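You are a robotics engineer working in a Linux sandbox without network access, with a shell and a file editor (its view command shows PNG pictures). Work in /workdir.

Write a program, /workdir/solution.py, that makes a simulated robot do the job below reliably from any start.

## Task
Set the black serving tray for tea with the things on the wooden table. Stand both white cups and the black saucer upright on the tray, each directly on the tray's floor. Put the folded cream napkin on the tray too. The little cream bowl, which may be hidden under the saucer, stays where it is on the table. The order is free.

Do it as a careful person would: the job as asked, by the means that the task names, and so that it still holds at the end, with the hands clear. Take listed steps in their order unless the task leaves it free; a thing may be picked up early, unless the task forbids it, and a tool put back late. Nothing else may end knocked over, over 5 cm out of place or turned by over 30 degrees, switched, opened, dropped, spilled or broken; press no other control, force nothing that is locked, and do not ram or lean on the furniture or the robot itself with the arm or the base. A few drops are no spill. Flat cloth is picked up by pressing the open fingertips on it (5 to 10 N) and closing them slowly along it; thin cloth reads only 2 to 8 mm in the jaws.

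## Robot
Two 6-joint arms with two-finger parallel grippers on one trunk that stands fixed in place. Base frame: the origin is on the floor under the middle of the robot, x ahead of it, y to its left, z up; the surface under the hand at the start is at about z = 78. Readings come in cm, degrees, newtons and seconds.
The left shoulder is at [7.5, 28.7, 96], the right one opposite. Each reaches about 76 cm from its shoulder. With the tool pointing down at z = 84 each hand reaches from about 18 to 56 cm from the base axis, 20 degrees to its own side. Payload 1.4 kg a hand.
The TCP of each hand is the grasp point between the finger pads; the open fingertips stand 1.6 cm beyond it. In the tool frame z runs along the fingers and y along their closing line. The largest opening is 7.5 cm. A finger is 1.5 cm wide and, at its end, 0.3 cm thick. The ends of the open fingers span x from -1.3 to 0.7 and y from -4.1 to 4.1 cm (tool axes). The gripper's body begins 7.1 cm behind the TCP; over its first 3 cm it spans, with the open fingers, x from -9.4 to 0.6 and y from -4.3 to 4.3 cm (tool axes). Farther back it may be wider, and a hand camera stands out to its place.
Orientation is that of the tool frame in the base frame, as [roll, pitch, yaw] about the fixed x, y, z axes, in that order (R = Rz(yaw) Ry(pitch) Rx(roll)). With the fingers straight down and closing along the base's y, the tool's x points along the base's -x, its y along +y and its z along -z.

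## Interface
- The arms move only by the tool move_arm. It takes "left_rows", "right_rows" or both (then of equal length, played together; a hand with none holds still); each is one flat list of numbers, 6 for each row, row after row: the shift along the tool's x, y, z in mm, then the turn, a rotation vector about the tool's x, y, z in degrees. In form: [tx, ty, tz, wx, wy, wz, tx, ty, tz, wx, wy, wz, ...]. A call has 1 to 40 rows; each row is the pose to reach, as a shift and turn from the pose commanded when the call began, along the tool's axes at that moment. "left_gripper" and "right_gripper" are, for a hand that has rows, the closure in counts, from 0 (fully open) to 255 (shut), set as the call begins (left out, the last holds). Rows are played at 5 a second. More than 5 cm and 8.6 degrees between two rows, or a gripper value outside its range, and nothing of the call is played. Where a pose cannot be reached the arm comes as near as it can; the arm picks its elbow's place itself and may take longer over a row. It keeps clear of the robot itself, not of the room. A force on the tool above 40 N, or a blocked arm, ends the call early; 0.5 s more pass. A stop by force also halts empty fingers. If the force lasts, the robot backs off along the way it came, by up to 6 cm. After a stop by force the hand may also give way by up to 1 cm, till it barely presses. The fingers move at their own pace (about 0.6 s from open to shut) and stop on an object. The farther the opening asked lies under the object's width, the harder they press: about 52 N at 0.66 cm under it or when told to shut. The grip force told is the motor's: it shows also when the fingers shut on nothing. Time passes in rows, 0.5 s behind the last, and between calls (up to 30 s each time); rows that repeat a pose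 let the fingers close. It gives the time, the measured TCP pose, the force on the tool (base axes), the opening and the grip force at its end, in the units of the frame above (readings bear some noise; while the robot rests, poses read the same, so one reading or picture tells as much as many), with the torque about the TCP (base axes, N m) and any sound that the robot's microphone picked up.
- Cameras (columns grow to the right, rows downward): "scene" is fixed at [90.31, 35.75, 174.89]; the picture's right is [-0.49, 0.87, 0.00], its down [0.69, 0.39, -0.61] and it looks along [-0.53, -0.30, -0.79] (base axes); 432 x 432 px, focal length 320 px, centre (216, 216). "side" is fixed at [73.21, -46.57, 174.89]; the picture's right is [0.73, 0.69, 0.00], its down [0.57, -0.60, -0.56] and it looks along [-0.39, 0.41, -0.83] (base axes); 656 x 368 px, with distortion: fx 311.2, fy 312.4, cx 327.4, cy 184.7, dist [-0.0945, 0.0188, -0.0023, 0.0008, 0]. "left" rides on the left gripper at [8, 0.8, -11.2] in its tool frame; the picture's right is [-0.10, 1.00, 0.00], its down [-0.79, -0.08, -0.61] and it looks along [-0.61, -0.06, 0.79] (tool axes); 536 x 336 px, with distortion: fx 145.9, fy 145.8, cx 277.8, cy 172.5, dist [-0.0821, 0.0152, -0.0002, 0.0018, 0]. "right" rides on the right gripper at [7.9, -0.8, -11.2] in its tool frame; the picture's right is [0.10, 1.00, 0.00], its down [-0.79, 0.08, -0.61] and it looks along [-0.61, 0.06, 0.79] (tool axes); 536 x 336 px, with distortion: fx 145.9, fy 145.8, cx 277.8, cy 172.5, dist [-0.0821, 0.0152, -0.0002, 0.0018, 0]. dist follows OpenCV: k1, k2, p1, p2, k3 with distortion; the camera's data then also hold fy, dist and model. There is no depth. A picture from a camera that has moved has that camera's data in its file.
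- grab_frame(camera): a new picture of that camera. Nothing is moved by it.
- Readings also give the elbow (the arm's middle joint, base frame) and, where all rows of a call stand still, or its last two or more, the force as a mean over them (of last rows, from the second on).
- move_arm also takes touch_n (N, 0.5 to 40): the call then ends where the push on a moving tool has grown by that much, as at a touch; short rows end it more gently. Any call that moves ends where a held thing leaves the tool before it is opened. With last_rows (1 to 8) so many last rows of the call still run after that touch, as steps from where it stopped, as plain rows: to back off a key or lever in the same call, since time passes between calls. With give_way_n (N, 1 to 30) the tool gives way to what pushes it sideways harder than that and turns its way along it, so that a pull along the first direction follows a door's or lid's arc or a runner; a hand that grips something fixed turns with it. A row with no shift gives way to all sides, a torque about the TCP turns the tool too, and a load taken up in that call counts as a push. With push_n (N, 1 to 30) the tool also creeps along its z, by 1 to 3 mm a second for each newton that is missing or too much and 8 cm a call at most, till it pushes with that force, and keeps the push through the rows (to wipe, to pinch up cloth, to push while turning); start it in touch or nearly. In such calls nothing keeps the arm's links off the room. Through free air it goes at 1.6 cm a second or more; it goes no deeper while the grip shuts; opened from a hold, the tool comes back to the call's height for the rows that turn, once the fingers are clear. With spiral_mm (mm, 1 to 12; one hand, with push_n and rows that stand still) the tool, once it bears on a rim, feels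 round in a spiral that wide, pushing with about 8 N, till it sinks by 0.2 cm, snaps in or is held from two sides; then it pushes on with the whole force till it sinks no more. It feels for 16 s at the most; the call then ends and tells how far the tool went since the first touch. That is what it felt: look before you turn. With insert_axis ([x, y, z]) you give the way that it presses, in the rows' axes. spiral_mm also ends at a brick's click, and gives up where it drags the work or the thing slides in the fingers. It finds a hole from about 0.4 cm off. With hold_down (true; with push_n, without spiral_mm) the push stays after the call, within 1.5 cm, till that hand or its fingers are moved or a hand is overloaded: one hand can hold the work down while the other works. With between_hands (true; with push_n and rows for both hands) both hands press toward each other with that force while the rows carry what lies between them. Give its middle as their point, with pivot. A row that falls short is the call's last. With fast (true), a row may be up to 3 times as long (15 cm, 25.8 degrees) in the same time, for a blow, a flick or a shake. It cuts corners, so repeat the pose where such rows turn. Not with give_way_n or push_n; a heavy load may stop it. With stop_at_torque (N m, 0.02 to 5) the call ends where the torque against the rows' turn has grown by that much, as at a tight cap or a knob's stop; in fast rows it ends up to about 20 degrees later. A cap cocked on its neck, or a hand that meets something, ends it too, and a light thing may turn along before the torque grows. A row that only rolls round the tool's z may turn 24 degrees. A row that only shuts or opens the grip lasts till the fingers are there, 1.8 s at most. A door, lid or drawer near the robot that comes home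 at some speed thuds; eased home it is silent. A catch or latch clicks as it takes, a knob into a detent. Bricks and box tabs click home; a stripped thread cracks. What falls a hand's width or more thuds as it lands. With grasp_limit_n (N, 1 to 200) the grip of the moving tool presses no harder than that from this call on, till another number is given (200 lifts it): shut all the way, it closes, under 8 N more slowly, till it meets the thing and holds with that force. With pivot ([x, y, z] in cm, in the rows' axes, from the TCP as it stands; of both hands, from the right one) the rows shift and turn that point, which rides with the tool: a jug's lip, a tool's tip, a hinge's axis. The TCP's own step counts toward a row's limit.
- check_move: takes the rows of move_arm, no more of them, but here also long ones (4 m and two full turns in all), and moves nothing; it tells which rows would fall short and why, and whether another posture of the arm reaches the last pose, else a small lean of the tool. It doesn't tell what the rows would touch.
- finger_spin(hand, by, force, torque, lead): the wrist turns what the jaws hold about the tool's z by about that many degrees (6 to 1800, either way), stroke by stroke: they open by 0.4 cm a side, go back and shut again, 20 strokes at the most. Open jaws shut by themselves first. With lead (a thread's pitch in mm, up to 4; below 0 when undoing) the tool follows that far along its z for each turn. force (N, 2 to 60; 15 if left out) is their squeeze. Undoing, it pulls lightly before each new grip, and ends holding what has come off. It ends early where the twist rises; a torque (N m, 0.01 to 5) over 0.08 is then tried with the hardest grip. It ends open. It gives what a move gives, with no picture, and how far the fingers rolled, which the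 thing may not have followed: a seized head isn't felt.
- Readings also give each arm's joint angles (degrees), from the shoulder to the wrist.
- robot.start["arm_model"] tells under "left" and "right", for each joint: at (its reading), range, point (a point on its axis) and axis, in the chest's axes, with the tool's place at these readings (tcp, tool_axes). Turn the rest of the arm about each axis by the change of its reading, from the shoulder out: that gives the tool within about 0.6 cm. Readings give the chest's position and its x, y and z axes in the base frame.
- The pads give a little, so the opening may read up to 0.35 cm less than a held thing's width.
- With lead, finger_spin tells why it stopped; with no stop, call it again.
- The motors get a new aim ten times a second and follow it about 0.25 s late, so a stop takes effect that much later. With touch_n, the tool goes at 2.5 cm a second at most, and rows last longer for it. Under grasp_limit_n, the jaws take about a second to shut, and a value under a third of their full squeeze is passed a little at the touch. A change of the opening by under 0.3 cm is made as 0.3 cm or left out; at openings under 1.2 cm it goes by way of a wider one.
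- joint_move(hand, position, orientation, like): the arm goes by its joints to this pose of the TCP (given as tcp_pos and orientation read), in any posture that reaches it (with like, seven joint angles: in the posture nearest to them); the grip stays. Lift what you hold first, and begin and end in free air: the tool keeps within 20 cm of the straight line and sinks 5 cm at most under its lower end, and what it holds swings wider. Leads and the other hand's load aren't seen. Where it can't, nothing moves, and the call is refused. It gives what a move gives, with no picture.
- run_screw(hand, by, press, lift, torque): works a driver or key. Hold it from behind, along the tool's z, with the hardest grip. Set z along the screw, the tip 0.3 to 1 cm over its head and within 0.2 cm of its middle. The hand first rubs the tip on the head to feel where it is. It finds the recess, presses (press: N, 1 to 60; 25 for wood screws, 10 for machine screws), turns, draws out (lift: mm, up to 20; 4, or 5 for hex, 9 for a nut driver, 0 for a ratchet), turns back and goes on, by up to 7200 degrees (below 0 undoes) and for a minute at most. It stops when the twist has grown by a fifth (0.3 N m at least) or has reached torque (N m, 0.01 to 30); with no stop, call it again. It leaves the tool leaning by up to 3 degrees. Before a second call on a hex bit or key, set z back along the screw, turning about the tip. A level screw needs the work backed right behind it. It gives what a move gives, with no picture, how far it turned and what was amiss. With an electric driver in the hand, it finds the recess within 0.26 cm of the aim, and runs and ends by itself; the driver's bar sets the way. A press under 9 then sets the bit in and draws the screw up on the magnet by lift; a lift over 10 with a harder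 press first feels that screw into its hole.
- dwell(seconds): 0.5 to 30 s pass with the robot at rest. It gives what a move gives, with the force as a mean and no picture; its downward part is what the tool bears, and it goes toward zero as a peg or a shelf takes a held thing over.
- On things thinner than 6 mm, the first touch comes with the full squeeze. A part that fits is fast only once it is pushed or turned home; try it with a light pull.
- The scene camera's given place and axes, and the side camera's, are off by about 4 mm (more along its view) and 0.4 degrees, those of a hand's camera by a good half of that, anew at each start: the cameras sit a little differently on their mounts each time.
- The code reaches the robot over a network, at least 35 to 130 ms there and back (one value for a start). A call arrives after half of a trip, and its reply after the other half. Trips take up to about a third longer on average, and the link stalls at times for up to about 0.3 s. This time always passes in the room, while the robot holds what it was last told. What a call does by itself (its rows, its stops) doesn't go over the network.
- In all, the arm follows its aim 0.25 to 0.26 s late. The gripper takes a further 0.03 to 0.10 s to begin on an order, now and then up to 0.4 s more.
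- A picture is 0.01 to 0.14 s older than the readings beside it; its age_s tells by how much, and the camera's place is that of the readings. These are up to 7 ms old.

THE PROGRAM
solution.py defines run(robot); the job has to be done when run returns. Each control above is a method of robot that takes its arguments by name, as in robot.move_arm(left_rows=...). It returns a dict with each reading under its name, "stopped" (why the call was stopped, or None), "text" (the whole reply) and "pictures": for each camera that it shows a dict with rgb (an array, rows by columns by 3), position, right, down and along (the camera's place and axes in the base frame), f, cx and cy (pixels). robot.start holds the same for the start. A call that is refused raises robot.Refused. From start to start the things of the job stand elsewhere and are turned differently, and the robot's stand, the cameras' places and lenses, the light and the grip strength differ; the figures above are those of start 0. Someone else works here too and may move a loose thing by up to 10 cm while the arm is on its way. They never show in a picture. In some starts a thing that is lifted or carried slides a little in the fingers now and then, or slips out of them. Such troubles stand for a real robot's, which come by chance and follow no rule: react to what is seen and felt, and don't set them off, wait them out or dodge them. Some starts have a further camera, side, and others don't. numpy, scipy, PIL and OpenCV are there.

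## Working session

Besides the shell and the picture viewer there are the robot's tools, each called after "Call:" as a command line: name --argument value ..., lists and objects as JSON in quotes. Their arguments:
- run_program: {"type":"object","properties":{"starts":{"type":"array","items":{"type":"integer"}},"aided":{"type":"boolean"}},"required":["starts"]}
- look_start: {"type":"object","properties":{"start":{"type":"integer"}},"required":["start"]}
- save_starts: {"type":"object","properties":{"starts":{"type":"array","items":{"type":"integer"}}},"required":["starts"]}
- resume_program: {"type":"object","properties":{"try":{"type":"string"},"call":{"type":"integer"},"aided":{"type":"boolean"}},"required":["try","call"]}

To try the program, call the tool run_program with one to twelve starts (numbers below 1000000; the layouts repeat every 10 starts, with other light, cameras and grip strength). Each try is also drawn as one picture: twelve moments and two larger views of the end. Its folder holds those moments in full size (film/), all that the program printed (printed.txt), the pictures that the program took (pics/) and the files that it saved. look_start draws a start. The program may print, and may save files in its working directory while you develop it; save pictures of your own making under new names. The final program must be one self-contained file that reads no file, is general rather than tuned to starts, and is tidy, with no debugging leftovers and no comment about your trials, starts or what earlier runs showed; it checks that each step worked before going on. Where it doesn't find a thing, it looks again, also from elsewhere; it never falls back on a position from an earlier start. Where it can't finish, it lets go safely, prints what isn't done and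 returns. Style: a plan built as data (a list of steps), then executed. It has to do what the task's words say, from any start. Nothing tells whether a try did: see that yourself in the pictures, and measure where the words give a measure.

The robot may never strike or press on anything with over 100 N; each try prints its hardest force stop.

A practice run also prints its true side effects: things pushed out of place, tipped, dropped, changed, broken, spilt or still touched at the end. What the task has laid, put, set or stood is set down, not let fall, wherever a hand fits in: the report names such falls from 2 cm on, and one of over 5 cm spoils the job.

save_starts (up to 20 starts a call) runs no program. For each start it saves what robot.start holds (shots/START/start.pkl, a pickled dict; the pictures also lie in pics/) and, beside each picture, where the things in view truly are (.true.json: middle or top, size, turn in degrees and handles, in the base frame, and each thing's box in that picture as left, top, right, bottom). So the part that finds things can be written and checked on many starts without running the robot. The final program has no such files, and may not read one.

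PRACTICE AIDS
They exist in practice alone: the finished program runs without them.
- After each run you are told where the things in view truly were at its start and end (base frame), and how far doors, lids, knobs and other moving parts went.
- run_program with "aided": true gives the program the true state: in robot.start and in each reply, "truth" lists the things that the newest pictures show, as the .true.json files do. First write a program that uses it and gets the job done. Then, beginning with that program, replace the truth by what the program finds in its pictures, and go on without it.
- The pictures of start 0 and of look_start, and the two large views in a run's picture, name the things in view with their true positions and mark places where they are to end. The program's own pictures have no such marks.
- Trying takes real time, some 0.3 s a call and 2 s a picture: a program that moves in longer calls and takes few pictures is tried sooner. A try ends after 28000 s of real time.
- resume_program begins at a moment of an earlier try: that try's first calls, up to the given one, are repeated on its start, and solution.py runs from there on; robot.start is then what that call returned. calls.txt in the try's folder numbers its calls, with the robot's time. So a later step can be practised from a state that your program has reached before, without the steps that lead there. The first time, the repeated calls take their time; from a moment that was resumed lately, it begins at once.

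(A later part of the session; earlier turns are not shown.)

```bash
cd /workdir; cat src/b_kin.py src/d_plan.py
```

```text
# ---------------------------------------------------------------- the arms' build

YAW_AXIS = {"left": np.array([6.0, 30.0, 96.0]), "right": np.array([6.0, -30.0, 96.0])}
SHOULDER_OUT, UPPER_ARM, FOREARM, FOREARM_BEND = 2.0, 26.4, 25.224, 13.76
WRIST_LINK = 7.4
TCP_FROM_WRIST = np.array([4.4, 0.0, 16.65])


def joints_for(hand, tcp, frame):
    """Inverse kinematics: azimuth, shoulder, elbow, wrist pitch, wrist side, roll."""
    x, z = frame[..., 0], frame[..., 2]
    wrist = tcp - frame @ TCP_FROM_WRIST - YAW_AXIS[hand]
    azimuth = np.degrees(np.arctan2(wrist[..., 1], wrist[..., 0]))
    outward, across = heading(azimuth), heading(azimuth + 90)
    side = np.arcsin(np.clip((z * across).sum(-1), -1, 1))
    pitch = np.arctan2(-z[..., 2], (z * outward).sum(-1))
    x0 = -np.sin(pitch)[..., None] * outward - np.cos(pitch)[..., None] * UP
    roll = np.arctan2((x * np.cross(z, x0)).sum(-1), (x * x0).sum(-1))
    out = length(wrist[..., :2]) - WRIST_LINK * np.cos(pitch) - SHOULDER_OUT
    high = wrist[..., 2] + WRIST_LINK * np.sin(pitch)
    bend = np.arccos(np.clip((out ** 2 + high ** 2 - UPPER_ARM ** 2 - FOREARM ** 2)
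                             / (2 * UPPER_ARM * FOREARM), -1, 1))
    shoulder = np.arctan2(out, high) - np.arctan2(FOREARM * np.sin(bend), UPPER_ARM + FOREARM * np.cos(bend))
    shoulder, elbow, pitch, side, roll = np.degrees(np.broadcast_arrays(shoulder, bend, pitch, side, roll))
    elbow = elbow + FOREARM_BEND
    return np.stack([azimuth, shoulder, elbow, pitch - shoulder - elbow + 90, side, roll], -1)


def skeleton(hand, joints):
    """Forward kinematics: the shoulder, elbow, two wrist points and TCP, and the tool's frame."""
    azimuth, shoulder, elbow, wrist, side, roll = joints

    def dipped(angle):
        return np.cos(np.radians(angle)) * heading(azimuth) - np.sin(np.radians(angle)) * UP

    pitch = shoulder + elbow + wrist - 90
    side, roll = np.radians([side, roll])
    z = np.cos(side) * dipped(pitch) + np.sin(side) * heading(azimuth + 90)
    x = np.cos(roll) * dipped(pitch + 90) + np.sin(roll) * np.cross(z, dipped(pitch + 90))
    frame = np.column_stack([x, np.cross(z, x), z])
    links = [YAW_AXIS[hand] + SHOULDER_OUT * heading(azimuth), UPPER_ARM * dipped(shoulder - 90),
             FOREARM * dipped(shoulder + elbow - 90 - FOREARM_BEND), WRIST_LINK * dipped(pitch),
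             frame @ TCP_FROM_WRIST]
    return np.cumsum(links, 0), frame


def slack(hand, tcp, frame):
    """Degrees left before a joint ends, or the arm is too stretched or too folded to be trusted."""
    _, _, elbow, wrist, side, roll = np.moveaxis(joints_for(hand, tcp, frame), -1, 0)
    return np.min(np.broadcast_arrays(elbow - 36, 150 - elbow, 84 - abs(wrist), 75 - abs(side), 112 - abs(roll),
                                      4 * (length((tcp - YAW_AXIS[hand])[..., :2]) - 19)), axis=0)


def overhead(hand, tcp, frame, z, wanted=6):
    """The TCP raised to z, and drawn toward the shoulder as far as the arm needs."""
    inward = YAW_AXIS[hand] - tcp
    inward = np.r_[inward[:2] / length(inward[:2]), 0]
    places = np.r_[tcp[:2], max(z, tcp[2])] + np.arange(20)[:, None] * inward
    return places[np.minimum(slack(hand, places, frame), wanted).argmax()]


def gripper_parts(opening):
    """The gripper as convex clouds in the tool's frame: two fingers, body, housing, camera."""
    finger = np.array([(x, opening / 2 + y, 1.6 - back) for back in np.linspace(0, 7.5, 5)
                       for x in (0.7, -1.3 - 0.35 * back) for y in (0, 0.3 + 0.32 * back)])
    body = grid([0.6, -2.7, -6.0, -9.4], [-4.3, 0, 4.3], [-7.1, -10.1])
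    housing = lathe([(4.3, -13.0), (4.3, -18.0)], 8) + (-4.4, 0, 0)
    camera = grid([6.8, 10.2], [-2.2, 2.2], [-10.6, -13.8])
    return [finger, finger * (1, -1, 1), body, housing, camera]


def arm_parts(hand, tcp, frame, opening):
    """A whole arm as convex clouds in the base frame."""
    bones = skeleton(hand, joints_for(hand, tcp, frame))[0]
    ball = lathe([(4.2, -4.2), (6.0, 0.0), (4.2, 4.2)], 8)
    bones[4] = tcp + frame @ (-4.4, 0, -14)
    return ([np.r_[a + ball, b + ball] for a, b in zip(bones, bones[1:])]
            + [tcp + part @ frame.T for part in gripper_parts(opening)])


# ---------------------------------------------------------------- planning

HANDS = ("right", "left")
HEADS = np.arange(0.0, 360.0, 12.0)
FINGERTIPS = np.array([-0.3, 0.0, 1.6])              # between the tips, in the tool's frame
PINCHED = np.array([0.2, 0.0, 1.0])                  # the middle of a pinched fold
PICK_OPENING = {"cup": 4.4, "saucer": 3.5}
RELEASE_OPENING = {"cup": 2.4, "saucer": 1.6}
PINCH_FROM_END = 4.8                 # the napkin is pinched this far from its end
NAPKIN_HANG = 15.0
NO_WAY = -99.0                       # the merit of what can't be done


def clearance(points, things):
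    """The least distance from each set of points (..., n, 3) to these things."""
    least = np.full(points.shape[:-2], 9.0)
    for thing in things:
        own = thing.to_own(points)
        if thing.kind == "tray":
            aside = np.maximum(box_depth(own, TRAY_FLOOR + 0.3), -box_depth(own, TRAY_OUTER))
            above = own[..., 2] - TRAY_HEIGHT
        else:
            aside = length(own[..., :2]) - RADIUS[thing.kind]
            above = own[..., 2] - HEIGHT[thing.kind]
            if thing.kind == "cup":
                aside = np.minimum(aside, length(own[..., :2] - (6.0, 0)) - 1.4)
        gap = np.where((aside > 0) & (above > 0), np.hypot(aside, above), np.maximum(aside, above))
        least = np.minimum(least, gap.min(-1))
    return least


def merit(hand, tcp, frame, opening, things, shifts=(), enough=15.0):
    """How good poses are: room around the gripper plus slack in the joints, also after the shifts."""
    tcp, frame = np.broadcast_arrays(tcp[..., None], frame)
    tcp = tcp[..., 0]
    ease = np.min([slack(hand, tcp + shift, frame) for shift in (0, *shifts)], axis=0)
    result = np.full(ease.shape, NO_WAY)
    can = ease >= 0
    if can.any():
        points = np.concatenate(gripper_parts(opening))
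        points = points[(points @ frame[can][:, 2].T + tcp[can][:, 2]).min(1) < TABLE_Z + 10]
        room = clearance(tcp[can][:, None] + points @ frame[can].transpose(0, 2, 1), things) if len(points) else 9
        result[can] = np.where(room > 0.2, np.minimum(room, 2.5) + 1.5 * np.minimum(ease[can] / enough, 1), NO_WAY)
    return result


@dataclass
class Grasp:
    """A way to hold a dish by its wall, given for head 0; other heads turn it about the dish's axis."""
    kind: str
    frame: np.ndarray
    offset: np.ndarray               # from the dish's foot to the TCP
    back: np.ndarray                 # from there to where the fingers are clear of it
    cost: float = 0.0

    def pose(self, foot, head, lean=UPRIGHT):
        spin = lean @ turn("z", head)
        return foot + spin @ self.offset, spin @ self.frame

    def way_out(self, head, lean=UPRIGHT):
        return lean @ turn("z", head) @ self.back

    def merit(self, hand, feet, things, opening):
        """For each foot (first axis) and each of HEADS."""
        tcp, frame = self.pose(feet[:, None], HEADS)
        return merit(hand, tcp, frame, opening, things, [4.5 * UP, self.way_out(HEADS)])


def cup_grasp(side, tilt):
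    frame = turn("x", -5.0 * side) @ tool_frame(0, tilt)         # the wall flares by about 5 degrees
    offset = np.array([0, side * (RADIUS["cup"] - 0.35), HEIGHT["cup"] - 1.5]) + 0.3 * frame[:, 0]
    return Grasp("cup", frame, offset, 5.0 * UP, (max(tilt - 20, 0) / 25) ** 2)


def saucer_grasp(roll):
    frame = tool_frame(0, 57, roll)
    return Grasp("saucer", frame, np.array([-6.8, 0, 1.75]), -4.5 * frame[:, 2])


GRASPS = {"cup": [cup_grasp(side, tilt) for side in (1, -1) for tilt in (8, 20, 30, 40, 48)],
          "saucer": [saucer_grasp(roll) for roll in (90, -90)]}


def lies_low(dish):
    """Whether it is the saucer with little room for a finger beneath it."""
    return dish.kind == "saucer" and dish.foot[2] < TABLE_Z + 1.5


def pick_opening(dish):
    return 2.2 if lies_low(dish) else PICK_OPENING[dish.kind]


def picks(scene, dish):
    """Each (hand, grasp, merit for each of HEADS) with which a dish can be picked up."""
    under = [scene.bowl] if dish.kind == "saucer" and not lies_low(dish) else []
    found = []
    for hand in HANDS:
        for grasp in GRASPS[dish.kind]:
            value = grasp.merit(hand, dish.foot[None], scene.solids(dish, *under), pick_opening(dish))[0]
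            if dish.kind == "cup":
                from_handle = np.abs(wrap(HEADS + 90 * np.sign(grasp.offset[1]) - dish.yaw))
                value = np.where(from_handle >= 60, value - np.maximum(100 - from_handle, 0) / 50, NO_WAY)
            if value.max() > NO_WAY / 2:
                found.append((hand, grasp, value - grasp.cost))
    return found


def pinching(point, frames):
    """The TCP whose fingertips are as low as this point of the cloth, with the pinch right over it."""
    return point - frames @ PINCHED * (1, 1, 0) - frames @ FINGERTIPS * UP


def lay_merit(scene, hand, middles, way):
    """For laying the napkin about these middles, pinched end leading along way: the merits and tilts."""
    tilts = np.array([15.0, 25.0, 35.0])
    frames = tool_frame(np.full(3, way + 90), tilts)
    tcp = pinching(middles[:, None] + (NAPKIN[0] - PINCH_FROM_END) * heading(way), frames)
    value = merit(hand, tcp, frames, 7.5, scene.solids(), [NAPKIN_HANG * (UP - heading(way))]) - np.abs(tilts - 30) / 40
    return value.max(1), tilts[value.argmax(1)]


def napkin_hand(scene):
    return "right" if scene.napkin.foot[1] < 10 or scene.depth_on_tray(scene.napkin.foot) > 0 else "left"


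def gaps(spots, fixed):
    """The free space between things on the tray, and to its walls, for a batch of layouts.

    A spot is (kind, places, half sizes along the tray's axes); gaps among the first so many are left out."""
    to_wall = {"saucer": 6.6, "cup": 3.4, "napkin": -0.6}
    between = {("cup", "cup"): 9.6, ("cup", "saucer"): 11.7, ("cup", "napkin"): 3.1, ("napkin", "saucer"): 7.2}
    found = []
    for i, (kind, places, half) in enumerate(spots):
        if i >= fixed:
            found += list((TRAY_FLOOR - half - np.abs(places) - to_wall[kind]).T)
            for other, there, other_half in spots[:i]:
                found.append(-box_depth(places - there, half + other_half) - between[tuple(sorted((kind, other)))])
    return np.array(found)


def spot_of(scene, thing):
    half = np.zeros(2)
    if thing.kind == "napkin":
        half = np.abs(turn("z", thing.yaw - scene.tray.yaw)[:2, :2]) @ thing.half
        half = np.maximum(half - 0.3 * (half - np.sort(thing.half)[::1 if half[0] < half[1] else -1]), 0)
    return thing.kind, scene.tray.to_own(thing.foot)[None, :2], half


def arrange(scene, staying, moving):
    """Places on the tray for the moving things that leave most room and that the arms can serve.

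    Returns them as things, in the same order, and the least gap."""
    cell = 1.6
    axes = [np.arange(-n, n + 1) * cell for n in (9, 7)]
    feet = scene.tray.to_base(grid(*axes, [FLOOR_Z - TABLE_Z]))
    choices = []                     # for each moving thing: its possible (yaw, half sizes, map of merits)
    for thing in moving:
        if thing.kind != "napkin":
            maps = [value.max() + grasp.merit(hand, feet, scene.solids(*moving), RELEASE_OPENING[thing.kind]).max(1)
                    for hand, grasp, value in picks(scene, thing)]
            way = 0.003 * length(feet - thing.foot) ** 2 * (thing.kind == "cup")
            choices.append([(0.0, np.zeros(2), np.max(maps or [np.zeros(len(feet))], 0) - way + np.min(way))])
        elif scene.depth_on_tray(thing.foot) > 0:
            choices.append([(thing.yaw, spot_of(scene, thing)[2], np.zeros(len(feet)))])
        else:
            ways = scene.tray.yaw + np.arange(4) * 90
            choices.append([(way, NAPKIN[::(-1) ** k], lay_merit(scene, napkin_hand(scene), feet, way)[0])
                            for k, way in enumerate(ways)])
    fixed = [spot_of(scene, thing) for thing in staying]
    rng = np.random.default_rng(0)
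    results = []
    for choice in product(*choices):
        maps = [np.maximum(value, -8).reshape(len(axes[0]), -1) for _, _, value in choice]

        def spots(x):
            return fixed + [(thing.kind, x[:, 2 * i:2 * i + 2], choice[i][1]) for i, thing in enumerate(moving)]

        def score(x):
            ease = sum(map_coordinates(value, (x[:, 2 * i:2 * i + 2] / cell + (9, 7)).T, order=1, mode="nearest")
                       for i, value in enumerate(maps))
            return 0.2 * ease - 0.6 * logsumexp(-gaps(spots(x), len(fixed)) / 0.6, axis=0)

        room = np.concatenate([TRAY_FLOOR - np.maximum(half, RADIUS.get(thing.kind, 0))
                               for thing, (_, half, _) in zip(moving, choice)])
        seeds = rng.uniform(-room, room, (12000, len(room)))
        for seed in seeds[np.argsort(-score(seeds))[:6]]:
            x, value = climb(score, seed, np.full(len(seed), 1.2), rounds=14)
            results.append((value, x, choice, gaps(spots(x[None]), len(fixed)).min()))
    _, x, choice, least = max(results, key=lambda result: result[0])
    return [replace(thing, foot=scene.tray.to_base(np.r_[x[2 * i:2 * i + 2], FLOOR_Z - TABLE_Z]), yaw=choice[i][0])
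            for i, thing in enumerate(moving)], least


@dataclass
class Transfer:
    hand: str
    grasp: Grasp
    pick_head: float
    place_head: float


def plan_transfer(scene, dish, foot, to_come, options):
    """The best of the pick options for standing a dish on foot; to_come are things yet to be set."""
    best, best_value = None, NO_WAY / 2
    for hand, grasp, pick in options:
        place = grasp.merit(hand, foot[None], scene.solids(dish), RELEASE_OPENING[dish.kind])[0]
        spin = HEADS[None] - HEADS[:, None]
        value = pick[:, None] + place[None] - np.abs(wrap(spin)) / 200
        if dish.kind == "cup":
            handle = foot + 6.2 * heading(dish.yaw + spin) + 3.4 * UP
            room = clearance(handle[..., None, :], [t for t in scene.solids(dish) + to_come if t.kind == "cup"]) - 1.3
            value = np.where(room > 0.3, value + np.minimum(room, 3) / 2, NO_WAY)
            value += 0.4 * np.minimum(scene.depth_on_tray(handle), 1.5)
        if value.max() > best_value:
            i, j = np.unravel_index(value.argmax(), value.shape)
            best, best_value = Transfer(hand, grasp, HEADS[i], HEADS[j]), value.max()
    if best is None:
        raise NoWay(f"no way to bring the {dish.kind} to its place")
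    return best


def bearing(hand, point):
    out = point - YAW_AXIS[hand]
    return np.degrees(np.arctan2(out[1], out[0]))


def carry_path(hand, start, goal, load, things):
    """Level poses that swing a load (points in the tool's frame) about the shoulder, as low as is safe."""
    (tcp0, frame0), (tcp1, frame1) = start, goal
    joints0, joints1 = joints_for(hand, tcp0, frame0), joints_for(hand, tcp1, frame1)
    change = frame1 @ frame0.T
    likely = (joints1 - joints0) @ (1, 0, 0, 0, 0, -1)
    spin = likely + wrap(np.degrees(np.arctan2(change[1, 0], change[0, 0])) - likely)
    count = int(max(length(tcp1 - tcp0) / 1.8, abs(spin) / 4.5)) + 2
    axis = YAW_AXIS[hand] * (1, 1, 0)
    radii = np.linspace(length((tcp0 - axis)[:2]), length((tcp1 - axis)[:2]), count)
    path = axis + radii[:, None] * heading(np.linspace(bearing(hand, tcp0), bearing(hand, tcp1), count))
    frames = turn("z", np.linspace(0, spin, count)) @ frame0
    heights = tcp1[2] + np.arange(3.5, 14, 0.5)
    points = np.concatenate(gripper_parts(1.0) + [load]) @ frames.transpose(0, 2, 1) + path[:, None]
    free = np.array([clearance(points + z * UP, things) >= 2.0 for z in heights])
    free[-1] = True
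    needed = heights[free.argmax(0)]
    apart = np.abs(np.arange(count)[:, None] - np.arange(count))
    path[:, 2] = (needed - 0.6 * np.maximum(apart - 1, 0)).max(1)
    return [(overhead(hand, p, frame, p[2], 0), frame) for p, frame in zip(path, frames)]


def pinch_merit(scene, hand, napkin, shifts):
    """For pinching the napkin near its right end after these shifts: merits, tips and frames."""
    head = bearing(hand, napkin.foot) + wrap(napkin.yaw + 90 - bearing(hand, napkin.foot), 180)
    frames = tool_frame(np.full(3, head), np.array([24.0, 30.0, 35.0]))
    tips = napkin.foot + shifts + max(napkin.half[0] - PINCH_FROM_END, 0) * heading(head - 90) + 0.4 * UP
    value = merit(hand, pinching(tips[:, None], frames), frames, 7.5, scene.solids(), enough=22) + (0, 0.2, 0.3)
    return value.max(1), tips, frames[value.argmax(1)]


def plan_drag(scene, hand):
    """The shift of the napkin over the table that makes it easiest to pinch; often none is needed."""
    napkin = scene.napkin
    shifts = grid(np.arange(-20, 21, 2), np.arange(-20, 21, 2), [0])
    edge = napkin.to_base(grid(np.linspace(-1, 1, 9), np.linspace(-1, 1, 5), [0]) * np.r_[napkin.half, 0])
    room = np.array([clearance(edge + share * shifts[:, None], scene.solids()) for share in (0, 0.25, 0.5, 0.75, 1)])
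    value = pinch_merit(scene, hand, napkin, shifts)[0]
    value = np.where(shifts.any(1), value - 0.05 * np.maximum(length(shifts), 6), value + 9 * (value > 3.1))
    value[room.min(0) < min(1.5, room[0, 0])] = NO_WAY
    if value.max() < NO_WAY / 2:
        raise NoWay("the napkin can't be brought within reach")
    return shifts[value.argmax()]


def plan_slide(scene, napkin, shift):
    """Hand, tip and frame for sliding the napkin by shift under the shut fingertips."""
    best, best_value = None, NO_WAY / 2
    for hand in HANDS:
        azimuth = bearing(hand, napkin.foot)
        options = grid(azimuth + np.arange(-45, 46, 15), [10, 25, 40, 48, 55], [90, -90], [1.5, 3.5])
        frames = tool_frame(*options[:, :3].T)
        tips = napkin.foot + options[:, 3:] * shift / length(shift) + 0.4 * UP
        value = np.min([merit(hand, tips + share * shift - frames @ FINGERTIPS, frames, 0, scene.solids(), [3 * UP])
                        for share in np.linspace(0, 1, 7)], axis=0)
        value -= options[:, 3] / 10 + np.abs(options[:, 0] - azimuth) / 100 + (options[:, 1] / 60) ** 2
        if value.max() > best_value:
            best, best_value = (hand, tips[value.argmax()], frames[value.argmax()]), value.max()
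    if best is None:
        raise NoWay("the napkin is out of reach")
    return best
```

```bash
cd /workdir; cat src/e_arm.py src/z_debug.py
```

```text
# ---------------------------------------------------------------- moving

JOINT_LAG = np.array([0.2, 0.65, 0.5, 0.25, 0.2, 0.2])       # degrees by which friction holds a joint back
JOINT_STIFFNESS = np.array([80, 80, 80, 10, 10, 10.0])       # N m per radian
TRAVEL_Z = 92.0


def steps_between(start, goal, step):
    """Poses along the straight line from start to goal, the goal included."""
    (tcp0, frame0), (tcp1, frame1) = start, goal
    spin = Rotation.from_matrix(frame0.T @ frame1).as_rotvec()
    count = int(max(length(tcp1 - tcp0) / step, np.degrees(length(spin)) / 4.5)) + 1
    return [(tcp0 + share * (tcp1 - tcp0), frame0 @ Rotation.from_rotvec(share * spin).as_matrix())
            for share in np.arange(1, count + 1) / count]


class Arm:
    """One arm, moved with an allowance for the friction in its joints."""

    def __init__(self, robot, hand):
        self.robot, self.hand, self.reply = robot, hand, robot.start
        self.drag = np.zeros(6)      # the way each joint went last, -1..1

    def reading(self, name):
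        return np.array(self.reply[f"{self.hand}_{name}"])

    @property
    def tcp(self):
        return self.reading("tcp_pos")

    @property
    def frame(self):
        return Rotation.from_euler("xyz", self.reading("orientation"), degrees=True).as_matrix()

    @property
    def joints(self):
        return joints_for(self.hand, self.tcp, self.frame)

    def parts(self):
        return arm_parts(self.hand, self.tcp, self.frame, self.reading("width"))

    def send(self, rows, opening=None, **options):
        options[f"{self.hand}_rows"] = [float(v) for v in np.ravel(rows)]
        if opening is not None:
            options[f"{self.hand}_gripper"] = int(round(255 * (1 - opening / 7.5)))
        self.reply = self.robot.move_arm(**options)
        if self.reply["stopped"]:
            raise Trouble(f"the {self.hand} arm stopped: {self.reply['stopped']}")

    def rows(self, commanded, aims):
        """The rows that lead from the commanded joint angles through the aims."""
        bones0, frame0 = skeleton(self.hand, commanded)
        return [np.r_[10 * (bones[-1] - bones0[-1]) @ frame0, Rotation.from_matrix(frame0.T @ frame).as_rotvec(degrees=True)]
                for bones, frame in (skeleton(self.hand, aim) for aim in aims)]

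    def follow(self, poses, opening=None):
        for first in range(0, len(poses), 40):
            joints, aims = self.joints, []
            commanded = joints + JOINT_LAG * self.drag
            for pose in poses[first:first + 40]:
                joints, before = joints_for(self.hand, *pose), joints
                self.drag = np.clip(self.drag + (joints - before) / 0.5, -1, 1)
                aims.append(joints + JOINT_LAG * self.drag)
            self.send(self.rows(commanded, aims), opening)
        if length(self.tcp - poses[-1][0]) > 4:
            raise Trouble(f"the {self.hand} arm fell short")

    def move(self, tcp, frame=None, step=2.0, opening=None, within=None):
        """Goes in a straight line; with within, once more if it ends farther off than that."""
        goal = (tcp, self.frame if frame is None else frame)
        self.follow(steps_between((self.tcp, self.frame), goal, step) + [goal], opening)
        if within and length(self.tcp - tcp) > within:
            self.follow([goal] * 2)

    def rise(self, z, step=2.0):
        if self.tcp[2] < z - 1:
            self.move(overhead(self.hand, self.tcp, self.frame, z), step=step)

    def swing(self, tcp, frame, opening=None):
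        """Goes by the joints, never dipping below the line between the two heights."""
        start, goal = self.joints, joints_for(self.hand, tcp, frame)
        poses, last = [], (self.tcp, self.frame)
        for share in np.linspace(0, 1, int(np.abs(goal - start).max() / 3.5) + 2)[1:]:
            bones, turned = skeleton(self.hand, start + share * (goal - start))
            place = overhead(self.hand, bones[-1], turned, self.tcp[2] + share * (tcp[2] - self.tcp[2]), 0)
            poses += steps_between(last, (place, turned), 3.0)
            last = poses[-1]
        self.follow(poses, opening)

    def travel(self, tcp, frame, opening=None):
        """Goes to a pose by way of a height that clears everything on the table."""
        self.rise(TRAVEL_Z)
        self.swing(overhead(self.hand, tcp, frame, TRAVEL_Z), frame, opening)
        if length(self.tcp - tcp) > 1:
            self.move(tcp, frame)

    def park(self):
        azimuth = 50 if self.hand == "left" else -50
        tcp = YAW_AXIS[self.hand] + 21 * heading(azimuth) + 2 * UP
        if length(self.tcp - tcp) > 3:
            self.travel(tcp, tool_frame(azimuth, 8))

    def grip(self, opening, rows=4, force=200):
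        self.send(np.zeros((rows, 6)), opening, grasp_limit_n=force)

    def touch_down(self, rows=12):
        """Sinks straight down until the hand, or what it holds, bears on something."""
        self.send(np.zeros((rows, 6)), push_n=3, insert_axis=[float(v) for v in -UP @ self.frame])

    def press(self, force):
        """Presses down by so much more, without the soft arm sliding the tips sideways."""
        joints = self.joints
        lever = [(skeleton(self.hand, joints + d)[0][-1, 2] - self.tcp[2]) / np.radians(0.1) / 100 for d in 0.1 * np.eye(6)]
        change = np.degrees(-force * np.array(lever) / JOINT_STIFFNESS)
        self.send(self.rows(joints, [joints + min(k / 3, 1) * change for k in range(1, 7)]))

    def press_until(self, force, tries):
        for _ in range(tries):
            if self.reading("force")[2] >= force:
                break
            self.press(2.5)

    def look(self, trust=1.0):
        picture = self.robot.grab_frame(camera=self.hand)["pictures"][self.hand]
        return View(picture, self.parts()[-5:-1], trust)

    def look_level(self, trust=1.0):
        """A view whose camera is set right by the plumb line, and the turn that this took."""
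        view = self.look(trust)
        error = plumb_error(view)
        if error is not None:
            view.axes, view.place = error @ view.axes, self.tcp + error @ (view.place - self.tcp)
        return view, error


# ======== development hooks
import pickle as _pk, inspect as _in, time as _tm
np.set_printoptions(precision=1, suppress=True, linewidth=170)
import builtins as _bi
_DBG = open('dbg.txt', 'w')
def print(*a, **k):
    _bi.print(*a, **k, file=_DBG, flush=True)
    if isinstance(a[0], str) and a[0].startswith(('Trying', 'Not done', 'The tray')): _bi.print(_S['n'], *a)
_LOG = []; _S = {'n': 0, 'truth': {}}
def _who():
    return '<'.join([f.function for f in _in.stack()[2:9] if f.function not in ('send', 'follow', '_run', 'run', 'w', '<listcomp>') and not f.function.startswith('_')][:2])
def _true(name):
    t = _S['truth'].get(name)
    if not t or 'centre' not in t: return None
    if name == 'napkin': return np.r_[np.mean(t['corners'], 0)[:2], t['top_z'], t['lies_open'] * 100]
    p = np.array(t['centre'], float)
    if 'cup' in name: p = p - 1.35 * heading(t['yaw'])
    if t['tilt'] == 0: p[2] = t['foot_top_z'][0]
    else: p[2] -= t['size'][2] / 2
    return np.r_[p, t['yaw'], t['tilt']]
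class _Spy:
    def __init__(s, robot): s.r = robot; s.start = robot.start; s.Refused = robot.Refused; s.note(robot.start, True)
    def note(s, r, quiet=False):
        old = {n: _true(n) for n in ('saucer', 'large cup', 'small cup', 'napkin', 'serving tray', 'tasting bowl')}
        for t in r.get('truth') or []: _S['truth'][t['name']] = t
        out = ''
        for n in ('saucer', 'large cup', 'small cup', 'napkin', 'serving tray', 'tasting bowl'):
            a, b = old.get(n), _true(n)
            if b is not None and a is not None and (np.abs(a - b)[:3].max() > 0.25 or abs(a[-1] - b[-1]) > 1.5): out += f' [{n} {b}]'
        return out
    def move_arm(s, **k):
        r = s.r.move_arm(**k); _S['n'] += 1; h = 'left' if 'left_rows' in k else 'right'
        extra = [l[:110] for l in r['text'].split('\n') if 'reach' in l or 'sound' in l or 'stop' in l]
        print(_S['n'], h[0], _who(), 't%.0f' % r['time'], np.array(r[h + '_tcp_pos']), 'el%.0f' % r[h + '_joint angles'][3], 'Fz', r[h + '_force'][2], 'w', r[h + '_width'], s.note(r), *extra)
        _LOG.append(('move', _S['n'], {k: v for k, v in r.items() if k != 'text'})); return r
    def grab_frame(s, **k):
        r = s.r.grab_frame(**k); _S['n'] += 1; o = s.note(r)
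        if o: print(_S['n'], 'pic', o)
        _LOG.append(('pic', _S['n'], k['camera'], r['pictures'][k['camera']], dict(_S['truth']), _who())); return r
    def __getattr__(s, n): return getattr(s.r, n)
def _err(th):
    names = {'cup': ['large cup', 'small cup'], 'tray': ['serving tray'], 'bowl': ['tasting bowl']}.get(th.kind, [th.kind])
    ts = [t for t in map(_true, names) if t is not None]
    if not ts: return ''
    t = min(ts, key=lambda t: length(t[:2] - th.foot[:2]))
    return 'e%s' % (th.foot - t[:3])[:2 if th.kind == 'napkin' else 3] + (' y%.0f' % wrap(th.yaw - t[3], 360 if th.kind == 'cup' else 180) if th.kind in ('cup', 'tray') else '')
def _wrap(name, after):
    f = globals()[name]
    def w(*a, **k):
        r = f(*a, **k); after(r, *a); return r
    globals()[name] = w
_wrap('read_scene', lambda r, *a: print(_S['n'], 'SCENE', *['%s%s %s' % (t.kind, t.foot, _err(t)) + (' h%s y%.0f' % (t.half, t.yaw) if t.kind == 'napkin' else '') for t in (r.tray, r.saucer, r.napkin, r.bowl, *r.cups) if t], sep=' | '))
def _fd(r, v, g, span, *a):
    print('   ', _S['n'], 'DISH', r.thing.foot, _err(r.thing), Rotation.from_matrix(r.thing.lean).as_rotvec(degrees=True)[:2], 'q%.2f s%.2f' % (r.quality, r.seen)); _LOG.append(('dish', _S['n'], g.kind, g.foot.copy(), r.thing.foot.copy()))
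_wrap('fit_dish', _fd)
_wrap('plumb_error', lambda r, *a: print('   ', _S['n'], 'PLUMB', None if r is None else Rotation.from_matrix(r).as_rotvec(degrees=True)[:2]))
_wrap('arrange', lambda r, *a: print('    ARRANGE', *['%s%s' % (t.kind, t.foot[:2]) + ('y%.0f' % t.yaw if t.kind == 'napkin' else '') for t in r[0]], 'gap %.1f' % r[1]))
_wrap('plan_transfer', lambda r, *a: print('    TRANSFER', r.hand, 'tilt %.0f' % np.degrees(np.arccos(-r.grasp.frame[2, 2])), r.grasp.offset, r.pick_head, r.place_head))
_wrap('plan_drag', lambda r, *a: print('    DRAG', r))
_wrap('carry_path', lambda r, *a: print('    CARRY top %.1f' % (max(p[0][2] for p in r) - a[2][0][2])))
_wrap('held_error', lambda r, v, o, k, f: print('    HELD', r, 'true', _err(Thing(k, f))))
_cn = Job.check_napkin
def _check(s, arm):
    r = _cn(s, arm); print('    NAPKIN shift', r[0], _err(replace(s.scene.napkin, foot=s.scene.napkin.foot + r[0]))); return r
Job.check_napkin = _check
_rd = Job.release_dish
def _release(arm, grasp, foot, head):
    _LOG.append(('hover', _S['n'], grasp.kind, foot.copy(), head, grasp.offset.copy())); print('    PLACE', foot); _rd(arm, grasp, foot, head)
Job.release_dish = staticmethod(_release)
_run = run
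def run(robot):
    try: _run(_Spy(robot))
    finally: _pk.dump(_LOG, open('log.pkl', 'wb'))
DROPS = {'cup': 4, 'saucer': 0}; SKIP = (0, 1)
_follow = Arm.follow; _bring = Job.bring_dish
def _bring2(s, arm, dish, plan, foot):
    _S['carry'] = (s, dish, plan); _S.setdefault('rng', np.random.default_rng(int(abs(s.scene.tray.foot[0]) * 1e4)))
    return _bring(s, arm, dish, plan, foot)
def _follow2(s, poses, opening=None):
    if _in.stack()[1].function == 'bring_dish' and DROPS.get(_S['carry'][1].kind):
        job, dish, plan = _S['carry']; rng = _S['rng']
        own = -plan.grasp.frame.T @ plan.grasp.offset
        depth = np.array([job.scene.depth_on_tray(p + f @ own) for p, f in poses])
        want = rng.uniform(-3.0, 2.0) if dish.kind == 'cup' else rng.uniform(-6, 4)
        i = int(np.abs(depth - want).argmin())
        if abs(depth[i] - want) < 1.5 and i > 0:
            DROPS[dish.kind] -= 1
            _follow(s, poses[:i + 1]); _follow(s, poses[i:i + 1] * 2, 1.4); s.grip(0, rows=1)
            raise Trouble(f'LET GO at depth {depth[i]:.1f}')
    return _follow(s, poses, opening)
Job.bring_dish = _bring2; Arm.follow = _follow2
PLAN[:] = [p for i, p in enumerate(PLAN) if i not in SKIP]
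```

```bash
cd /workdir; cat src/f_job.py; cat dev/lean.py
```

```text
# ---------------------------------------------------------------- the job

GRIP_FORCE = {"cup": 35, "saucer": 40}
WALL = {"cup": (0.3, 1.3), "saucer": (0.15, 1.2)}            # openings that tell of a held dish
LEAST_QUALITY = {"cup": 0.39, "saucer": 0.52}
DROOP = {"cup": 0.4, "saucer": 1.6}                          # how far a held dish may sag
LOOKOUTS = [("right", -12), ("right", 25), ("left", -25), ("left", 5)]


class Job:
    def __init__(self, robot):
        self.robot = robot
        self.arms = {hand: Arm(robot, hand) for hand in HANDS}
        self.cameras = [name for name in ("scene", "side") if name in robot.start["pictures"]]
        self.scene = Scene()
        self.doubted = []            # places where the fixed cameras saw a thing and a hand did not
        self.tried = []              # the (foot, hand, head) of each pick so far

    # ---- looking

    def fixed_views(self):
        in_the_way = [part for arm in self.arms.values() for part in arm.parts()]
        return [View(self.robot.grab_frame(camera=name)["pictures"][name], in_the_way) for name in self.cameras]

    def survey(self):
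        """Reads the scene with the arms out of the way; looks from the hands too if something is missing."""
        for arm in self.arms.values():
            arm.park()
        scene = read_scene(self.fixed_views(), self.scene)
        if scene.missing():
            views = []
            for hand, azimuth in LOOKOUTS:
                arm = self.arms[hand]
                arm.travel(YAW_AXIS[hand] + 36 * heading(azimuth) + 12 * UP, tool_frame(azimuth, 32))
                views.append(arm.look_level(trust=0.1)[0])
                arm.park()
            scene = read_scene(self.fixed_views() + views, self.scene)
        self.scene = scene

    def borne_out(self, thing):
        """How often a new survey has found a thing at the place that a hand had doubted."""
        return sum(length(foot - thing.foot) < 1.5 for foot in self.doubted)

    def tolerance(self, thing):
        """How far from its place a hand may see a thing."""
        return 6.0 if self.borne_out(thing) else 3.0

    def doubt(self, thing):
        self.doubted.append(thing.foot)
        return Trouble(f"the hand does not see the {thing.kind} where it was")

    def find_again(self, view, dish, guess, span, freedom=1.0):
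        found = fit_dish(view, guess, span, freedom)
        if (found.quality < LEAST_QUALITY[dish.kind] * 0.88 ** self.borne_out(dish) or found.seen < 0.35
                or length((found.thing.foot - dish.foot)[:2]) > self.tolerance(dish)):
            raise self.doubt(dish)
        return found.thing

    def check_napkin(self, arm):
        """Looks from the hand whether the napkin still lies there.

        Returns how far from its place the hand sees it, and the hand's error in lean."""
        napkin = self.scene.napkin
        view, error = arm.look_level()
        found = fit_outline(view, fit_outline(view, napkin).thing)
        shift = found.thing.foot - napkin.foot
        if found.quality > 0.5 and length(shift) < self.tolerance(napkin):
            return shift, error
        again = best_of([sight(self.fixed_views(), napkin, self.scene.offsets[:len(self.cameras)])], 0.5)
        if again is None or length(again.thing.foot - napkin.foot) > 1.5:
            raise self.doubt(napkin)
        return np.zeros(3), error

    def follow_tray(self, views, held):
        """Looks whether the tray has been moved, and moves what is on it along in the scene."""
        scene, views = self.scene, [view.without(held) for view in views]
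        guesses = [scene.tray] + candidates(views, "tray", TABLE_Z, 1)
        found = best_of([sight(views, guess, scene.offsets[:len(views)]) for guess in guesses], 0.42)
        if found is None:
            return False
        tray = replace(found.thing, yaw=scene.tray.yaw + wrap(found.thing.yaw - scene.tray.yaw, 180))
        if length(tray.foot - scene.tray.foot) < 1.8 and abs(tray.yaw - scene.tray.yaw) < 5:
            return False
        for thing in self.on_tray():
            thing.foot = tray.to_base(scene.tray.to_own(thing.foot))
            thing.yaw += tray.yaw - scene.tray.yaw
        scene.tray = tray
        return True

    # ---- what is done

    def on_tray(self):
        scene = self.scene
        return [t for t in (scene.saucer, scene.napkin, *scene.cups) if t and scene.depth_on_tray(t.foot) > 0]

    def stands_well(self, thing):
        """Whether a thing is on the tray's floor, clear of its walls and of the other things."""
        scene = self.scene
        if thing is None or scene.depth_on_tray(thing.foot) <= 0:
            return False
        others = [t for t in self.on_tray() if t is not thing and thing.kind == "cup"]
        spots = [spot_of(scene, t) for t in others + [thing]]
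        return gaps(spots, len(others)).min() > -0.9

    def saucer_done(self):
        return self.stands_well(self.scene.saucer)

    def napkin_done(self):
        return self.stands_well(self.scene.napkin)

    def cups_done(self, count):
        return sum(self.stands_well(cup) for cup in self.scene.cups) >= count

    def layout(self, thing):
        """The place for a thing, and the places left for those that come after it."""
        scene = self.scene
        things = [t for t in (scene.saucer, scene.napkin, *scene.cups) if t and t is not thing]
        staying = [t for t in things if self.stands_well(t)]
        places, _ = arrange(scene, staying, [thing] + [t for t in things if not self.stands_well(t)])
        return places[0], places[1:]

    # ---- cups and saucer

    def set_saucer(self):
        if self.scene.saucer is None:
            raise NoWay("the saucer is not to be seen")
        self.set_dish([self.scene.saucer])

    def set_cup(self):
        waiting = [cup for cup in self.scene.cups if not self.stands_well(cup)]
        self.set_dish(sorted(waiting, key=lambda cup: (self.borne_out(cup), self.scene.depth_on_tray(cup.foot) < 0)))

    def fresh_picks(self, dish):
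        """The ways to pick a dish up, with those made worse that have failed on it where it stands."""
        failed = [(hand, head) for foot, hand, head in self.tried if length(foot - dish.foot) < 2]
        return [(hand, grasp, value - sum(np.exp(-(wrap(HEADS - head) / 30) ** 2) for h, head in failed if h == hand))
                for hand, grasp, value in picks(self.scene, dish)]

    def set_dish(self, dishes):
        """Brings the first of these dishes that can be brought."""
        obstacle = NoWay("a cup is not to be seen")
        for dish in dishes:
            place, to_come = self.layout(dish)
            try:
                plan = plan_transfer(self.scene, dish, place.foot, to_come, self.fresh_picks(dish))
            except NoWay as trouble:
                obstacle = trouble
                continue
            arm = self.arms[plan.hand]
            self.tried.append((dish.foot, plan.hand, plan.pick_head))
            grasp = self.pick_dish(arm, dish, plan.grasp, plan.pick_head)
            return self.bring_dish(arm, dish, replace(plan, grasp=grasp), place.foot)
        raise obstacle

    def pick_dish(self, arm, dish, grasp, head):
        """Takes a dish where the hand's own camera sees it; returns the grasp as it came out."""
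        opening = pick_opening(dish)
        tcp, frame = grasp.pose(dish.foot, head)
        arm.travel(overhead(arm.hand, tcp + grasp.way_out(head), frame, tcp[2] + 8), frame, opening)
        view = arm.look()
        error = plumb_error(view)
        guess = dish if error is None else replace(dish, lean=error.T)
        found = self.find_again(view, dish, guess, self.tolerance(dish) + 0.5)
        freedom = 1.0 if dish.kind == "cup" else 0.2     # from low down, a saucer's height and lean can't be told
        for _ in range(4):
            before, frame = grasp.pose(found.foot, head, found.lean)
            arm.move(before + grasp.way_out(head, found.lean), frame)
            found = self.find_again(arm.look(), dish, found, 1.4, freedom)
            tcp, frame = grasp.pose(found.foot, head, found.lean)
            if length(tcp - before) < (0.9 if dish.kind == "cup" else 1.6):
                break
        else:
            raise Trouble(f"the {dish.kind} does not keep still")
        tcp = before + (0.6 if dish.kind == "cup" else 0.3) * (tcp - before)
        if dish.kind == "cup":       # the two cups differ in size, which one camera takes for height
            tcp[2] -= (found.foot[2] - dish.foot[2]) / 2
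        tcp[2] += 0.4 * lies_low(dish)
        arm.move(tcp, frame, step=0.8, within=0.6)
        arm.grip(0, rows=8, force=GRIP_FORCE[dish.kind])
        try:
            self.check_hold(arm, dish.kind)
        except Trouble:
            arm.grip(opening, rows=6)
            arm.move(arm.tcp + grasp.way_out(head, found.lean), step=0.7)
            raise
        dish.foot = np.r_[found.foot[:2], dish.foot[2]]
        spin = turn("z", head)
        offset = np.r_[grasp.offset[:2], arm.tcp[2] - dish.foot[2]]
        return replace(grasp, frame=spin.T @ frame, offset=offset)

    def bring_dish(self, arm, dish, plan, foot):
        grasp, origin = plan.grasp, dish.foot
        tcp, frame = grasp.pose(origin, plan.pick_head)
        load = SHAPES[dish.kind] + origin
        if dish.kind == "cup":
            load = np.r_[load, dish.to_base(HANDLE - 0.5 * UP)]
        load, tcp = (load - DROOP[dish.kind] * UP - tcp) @ frame, arm.tcp
        for _ in range(3):
            goal = grasp.pose(foot, plan.place_head)
            path = carry_path(arm.hand, (tcp, frame), goal, load, self.scene.solids(dish))
            arm.move(*path[0], step=0.8, within=0.6)
            self.check_hold(arm, dish.kind)
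            arm.follow(path[1:] + path[-1:])
            self.check_hold(arm, dish.kind)
            tcp, frame = path[-1]
            views = self.fixed_views()
            if foot is origin or not self.follow_tray(views, arm.tcp + load @ arm.frame.T):
                break
            try:
                place, to_come = self.layout(dish)
                held = [(arm.hand, grasp, np.where(HEADS == plan.pick_head, 0, NO_WAY))]
                foot, plan = place.foot, plan_transfer(self.scene, dish, place.foot, to_come, held)
            except NoWay:
                foot, plan = origin, replace(plan, place_head=plan.pick_head)
        held = arm.tcp - grasp.pose(0, plan.place_head)[0]
        error = 0 if foot is origin else held_error(views, self.scene.offsets, dish.kind, held)
        self.release_dish(arm, grasp, foot - error, plan.place_head)
        dish.foot = foot

    @staticmethod
    def check_hold(arm, kind):
        least, most = WALL[kind]
        if not least < arm.reading("width") < most:
            raise Trouble(f"the {kind} is not in the fingers")

    @staticmethod
    def release_dish(arm, grasp, foot, head):
        tcp, frame = grasp.pose(foot, head)
        slant = frame[:, 2] * (1, 1, 0)                  # a slanted hand creeps forward as it presses
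        arm.move(tcp + 2.0 * UP - 1.1 * length(slant) * slant, frame, step=0.8, within=0.45)
        arm.touch_down()
        arm.grip(RELEASE_OPENING[grasp.kind], rows=6)
        arm.move(arm.tcp + grasp.way_out(head), frame, step=0.7)

    # ---- the napkin

    def slide_napkin(self, shift):
        hand, tip, frame = plan_slide(self.scene, self.scene.napkin, shift)
        arm = self.arms[hand]
        tcp = tip - frame @ FINGERTIPS
        arm.travel(overhead(hand, tcp, frame, tcp[2] + 8), frame, opening=0)
        arm.move(tcp + self.check_napkin(arm)[0] + 1.5 * UP, frame, step=1.0)
        arm.touch_down()
        arm.move(arm.tcp + shift, step=0.5)
        arm.move(overhead(hand, arm.tcp, frame, arm.tcp[2] + 4), frame, step=0.7)

    def set_napkin(self):
        scene, napkin = self.scene, self.scene.napkin
        if napkin is None:
            raise NoWay("the napkin is not to be seen")
        if scene.depth_on_tray(napkin.foot) > 0:
            self.slide_napkin(self.layout(napkin)[0].foot - napkin.foot)
            return
        arm = self.arms[napkin_hand(scene)]
        shift = plan_drag(scene, arm.hand)
        if shift.any():
            self.slide_napkin(shift)
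            return
        place = self.layout(napkin)[0]
        self.pinch_napkin(arm)
        self.lay_napkin(arm, place)

    def pinch_napkin(self, arm):
        _, tips, frames = pinch_merit(self.scene, arm.hand, self.scene.napkin, np.zeros((1, 3)))
        wanted = frame = frames[0]
        tcp = pinching(tips[0], wanted)
        arm.travel(overhead(arm.hand, tcp, frame, tcp[2] + 8), frame, opening=7.5)
        shift, error = self.check_napkin(arm)
        tcp, errors = tcp + shift, [error]
        for height in (2.5, 0):
            known = [error for error in errors if error is not None]
            frame = known[-1].T @ wanted if known else wanted
            arm.move(tcp + height * UP, frame, step=0.8)
            if height:
                errors.append(arm.look_level()[1])
        arm.press_until(7.0, tries=7)
        for opening in (6.0, 4.5, 3.0, 1.5):
            arm.grip(opening, rows=2)
            arm.press_until(5.0, tries=2)
        arm.grip(0, rows=6)
        arm.press(-6)
        if arm.reading("width") < 0.15:
            raise Trouble("the fingers caught no cloth")
        tail = heading(np.degrees(np.arctan2(wanted[1, 1], wanted[0, 1])))
        arm.move(overhead(arm.hand, tcp + 3 * tail, wanted, tcp[2] + 7, 12), wanted, step=0.7)
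        arm.move(overhead(arm.hand, tcp + 8 * tail, wanted, TABLE_Z + NAPKIN_HANG + 4.5, 12), wanted, step=1.0)
        if arm.reading("width") < 0.1:
            raise Trouble("the napkin slipped out")

    def lay_napkin(self, arm, place):
        for _ in range(3):
            way = heading(place.yaw)
            wanted = tool_frame(place.yaw + 90, lay_merit(self.scene, arm.hand, place.foot[None], place.yaw)[1][0])
            tcp = pinching(place.foot + (NAPKIN[0] - PINCH_FROM_END - 1.0) * way, wanted)
            arm.swing(overhead(arm.hand, tcp - 14.5 * way, wanted, TABLE_Z + NAPKIN_HANG + 4.5, 0), wanted)
            if not self.follow_tray(self.fixed_views(), arm.tcp + lathe([(6, 0), (6, -NAPKIN_HANG)], 8)):
                break
            place = self.layout(self.scene.napkin)[0]
        error = arm.look_level()[1]
        frame = wanted if error is None else error.T @ wanted
        poses, last = [], (arm.tcp, arm.frame)
        for back, height in ((14, 14), (9, 8.5), (4, 4), (0, 1.4), (0, 0.5)):
            poses += steps_between(last, (tcp - back * way + height * UP, frame), 0.9)
            last = poses[-1]
        arm.follow(poses + [last] * 2)
        for opening in (1.5, 3.0, 4.5, 6.0, 7.5):        # opening under pressure smooths the pinch out
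            arm.press_until(3.0, tries=2)
            arm.grip(opening, rows=3)
        arm.press(-4)
        arm.move(overhead(arm.hand, arm.tcp, frame, arm.tcp[2] + 5), frame, step=0.7)
        self.scene.napkin = place

    def let_go(self):
        """Sets down whatever a hand still holds, and opens it."""
        for arm in self.arms.values():
            if arm.reading("finger_force") > 3:
                with suppress(Trouble, self.robot.Refused):
                    if arm.reading("width") > 0.1:
                        arm.touch_down(rows=30)
                with suppress(Trouble, self.robot.Refused):
                    arm.grip(2.4)


@dataclass
class Step:
    words: str
    act: object
    done: object
    tries: int


PLAN = [
    Step("stand the saucer on the tray", Job.set_saucer, Job.saucer_done, tries=5),
    Step("lay the napkin on the tray", Job.set_napkin, Job.napkin_done, tries=10),
    Step("stand the first cup on the tray", Job.set_cup, lambda job: job.cups_done(1), tries=5),
    Step("stand the second cup on the tray", Job.set_cup, lambda job: job.cups_done(2), tries=5),
]


def run(robot):
    job = Job(robot)
    tries_left = {step.words: step.tries for step in PLAN}
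    put_off = dict.fromkeys(tries_left, 0)
    undone = PLAN
    for _ in range(sum(tries_left.values()) + 1):
        step = None
        try:
            job.survey()
            undone = [step for step in PLAN if not (job.scene.tray and step.done(job))]
            step = min((s for s in undone if tries_left[s.words]), key=lambda s: put_off[s.words], default=None)
            if step is None:
                break
            tries_left[step.words] -= 1
            if job.scene.tray is None:
                raise NoWay("the tray is not to be seen")
            step.act(job)
        except (Trouble, robot.Refused) as trouble:
            print(f"Trying to {step.words if step else 'look at the table'}: {trouble}.")
            if isinstance(trouble, NoWay):
                put_off[step.words] += 1
            job.let_go()
    for step in undone:
        print(f"Not done: {step.words}.")
    if not undone:
        print("The tray is set.")
def tipped(vectors):
    """Rotations that tip the upright by these (x, y) angles."""
    return Rotation.from_rotvec(np.radians(np.cross(UP, np.pad(vectors, ((0, 0), (0, 1)))))).as_matrix()
def rim_score(view, feet, lean, reach):
    middle=feet.mean(0)
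    points,normals=view.silhouette(lathe([(4.42,6.55)])@lean.T+middle,40)
    px=view.project(points-middle+feet[:,None])
    on,within,beyond=(view.read(view.light,px+k*reach*normals) for k in (0,-1,1))
    f=lambda r:r/(np.abs(r)+K)
    return (view.read(view.open,px)*(W_IN*f(on-within)+(1-W_IN)*f(on-beyond))).mean(1)
W_IN=0.7;K=0.3;WR=0.6;SIZES=(0.97,1.03);RR=1.8
def lean_scores(views, offsets, feet, lean, reach):
    out=[]
    for view,o in zip(views,offsets):
        middle=feet.mean(0)
        points,normals=view.silhouette(SHAPES['cup']@lean.T+middle+o,56)
        values,seen=view.contrast('cup',points-middle+feet[:,None],normals,reach)
        out.append(values.sum(1)/np.maximum(seen.sum(1),30)+WR*rim_score(view,feet+o,lean,RR))
    return np.array(out)
def find_lean(views, offsets, cup):
    def search(middle, leans, span, step, reach, sizes=(1,)):
        s=np.arange(-span,span+.01,step); res=[]; g=grid(s,s,[0])
        for (vec,lean),size in product(zip(leans,tipped(leans)),sizes):
            feet=middle+g-size*(lean@(4*UP)*(1,1,0)+(SHAPES['cup']@lean[2]).min()*UP)
            sc=lean_scores(views,offsets,feet,size*lean,reach); i=sc.mean(0).argmax()
            res.append((sc[:,length(g-g[i])<0.5].max(1).mean(),vec,middle+g[i],feet[i],size*lean))
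        return sorted(res,key=lambda r:-r[0])
    coarse=grid(np.arange(-60,61,15),np.arange(-60,61,15)); coarse=coarse[(length(coarse)>20)&(length(coarse)<68)]
    up=search(search(cup.foot,np.zeros((1,2)),2,0.4,1.5)[0][2],grid([0],[0]),0.6,0.2,1.2,SIZES)[0]
    top=search(cup.foot,coarse,2,0.4,1.5)[:3]
    fine=[search(t[2],t[1]+grid([-5,0,5],[-5,0,5]),0.6,0.2,1.2,SIZES)[0] for t in top]
    return up,max(fine,key=lambda r:r[0])
```

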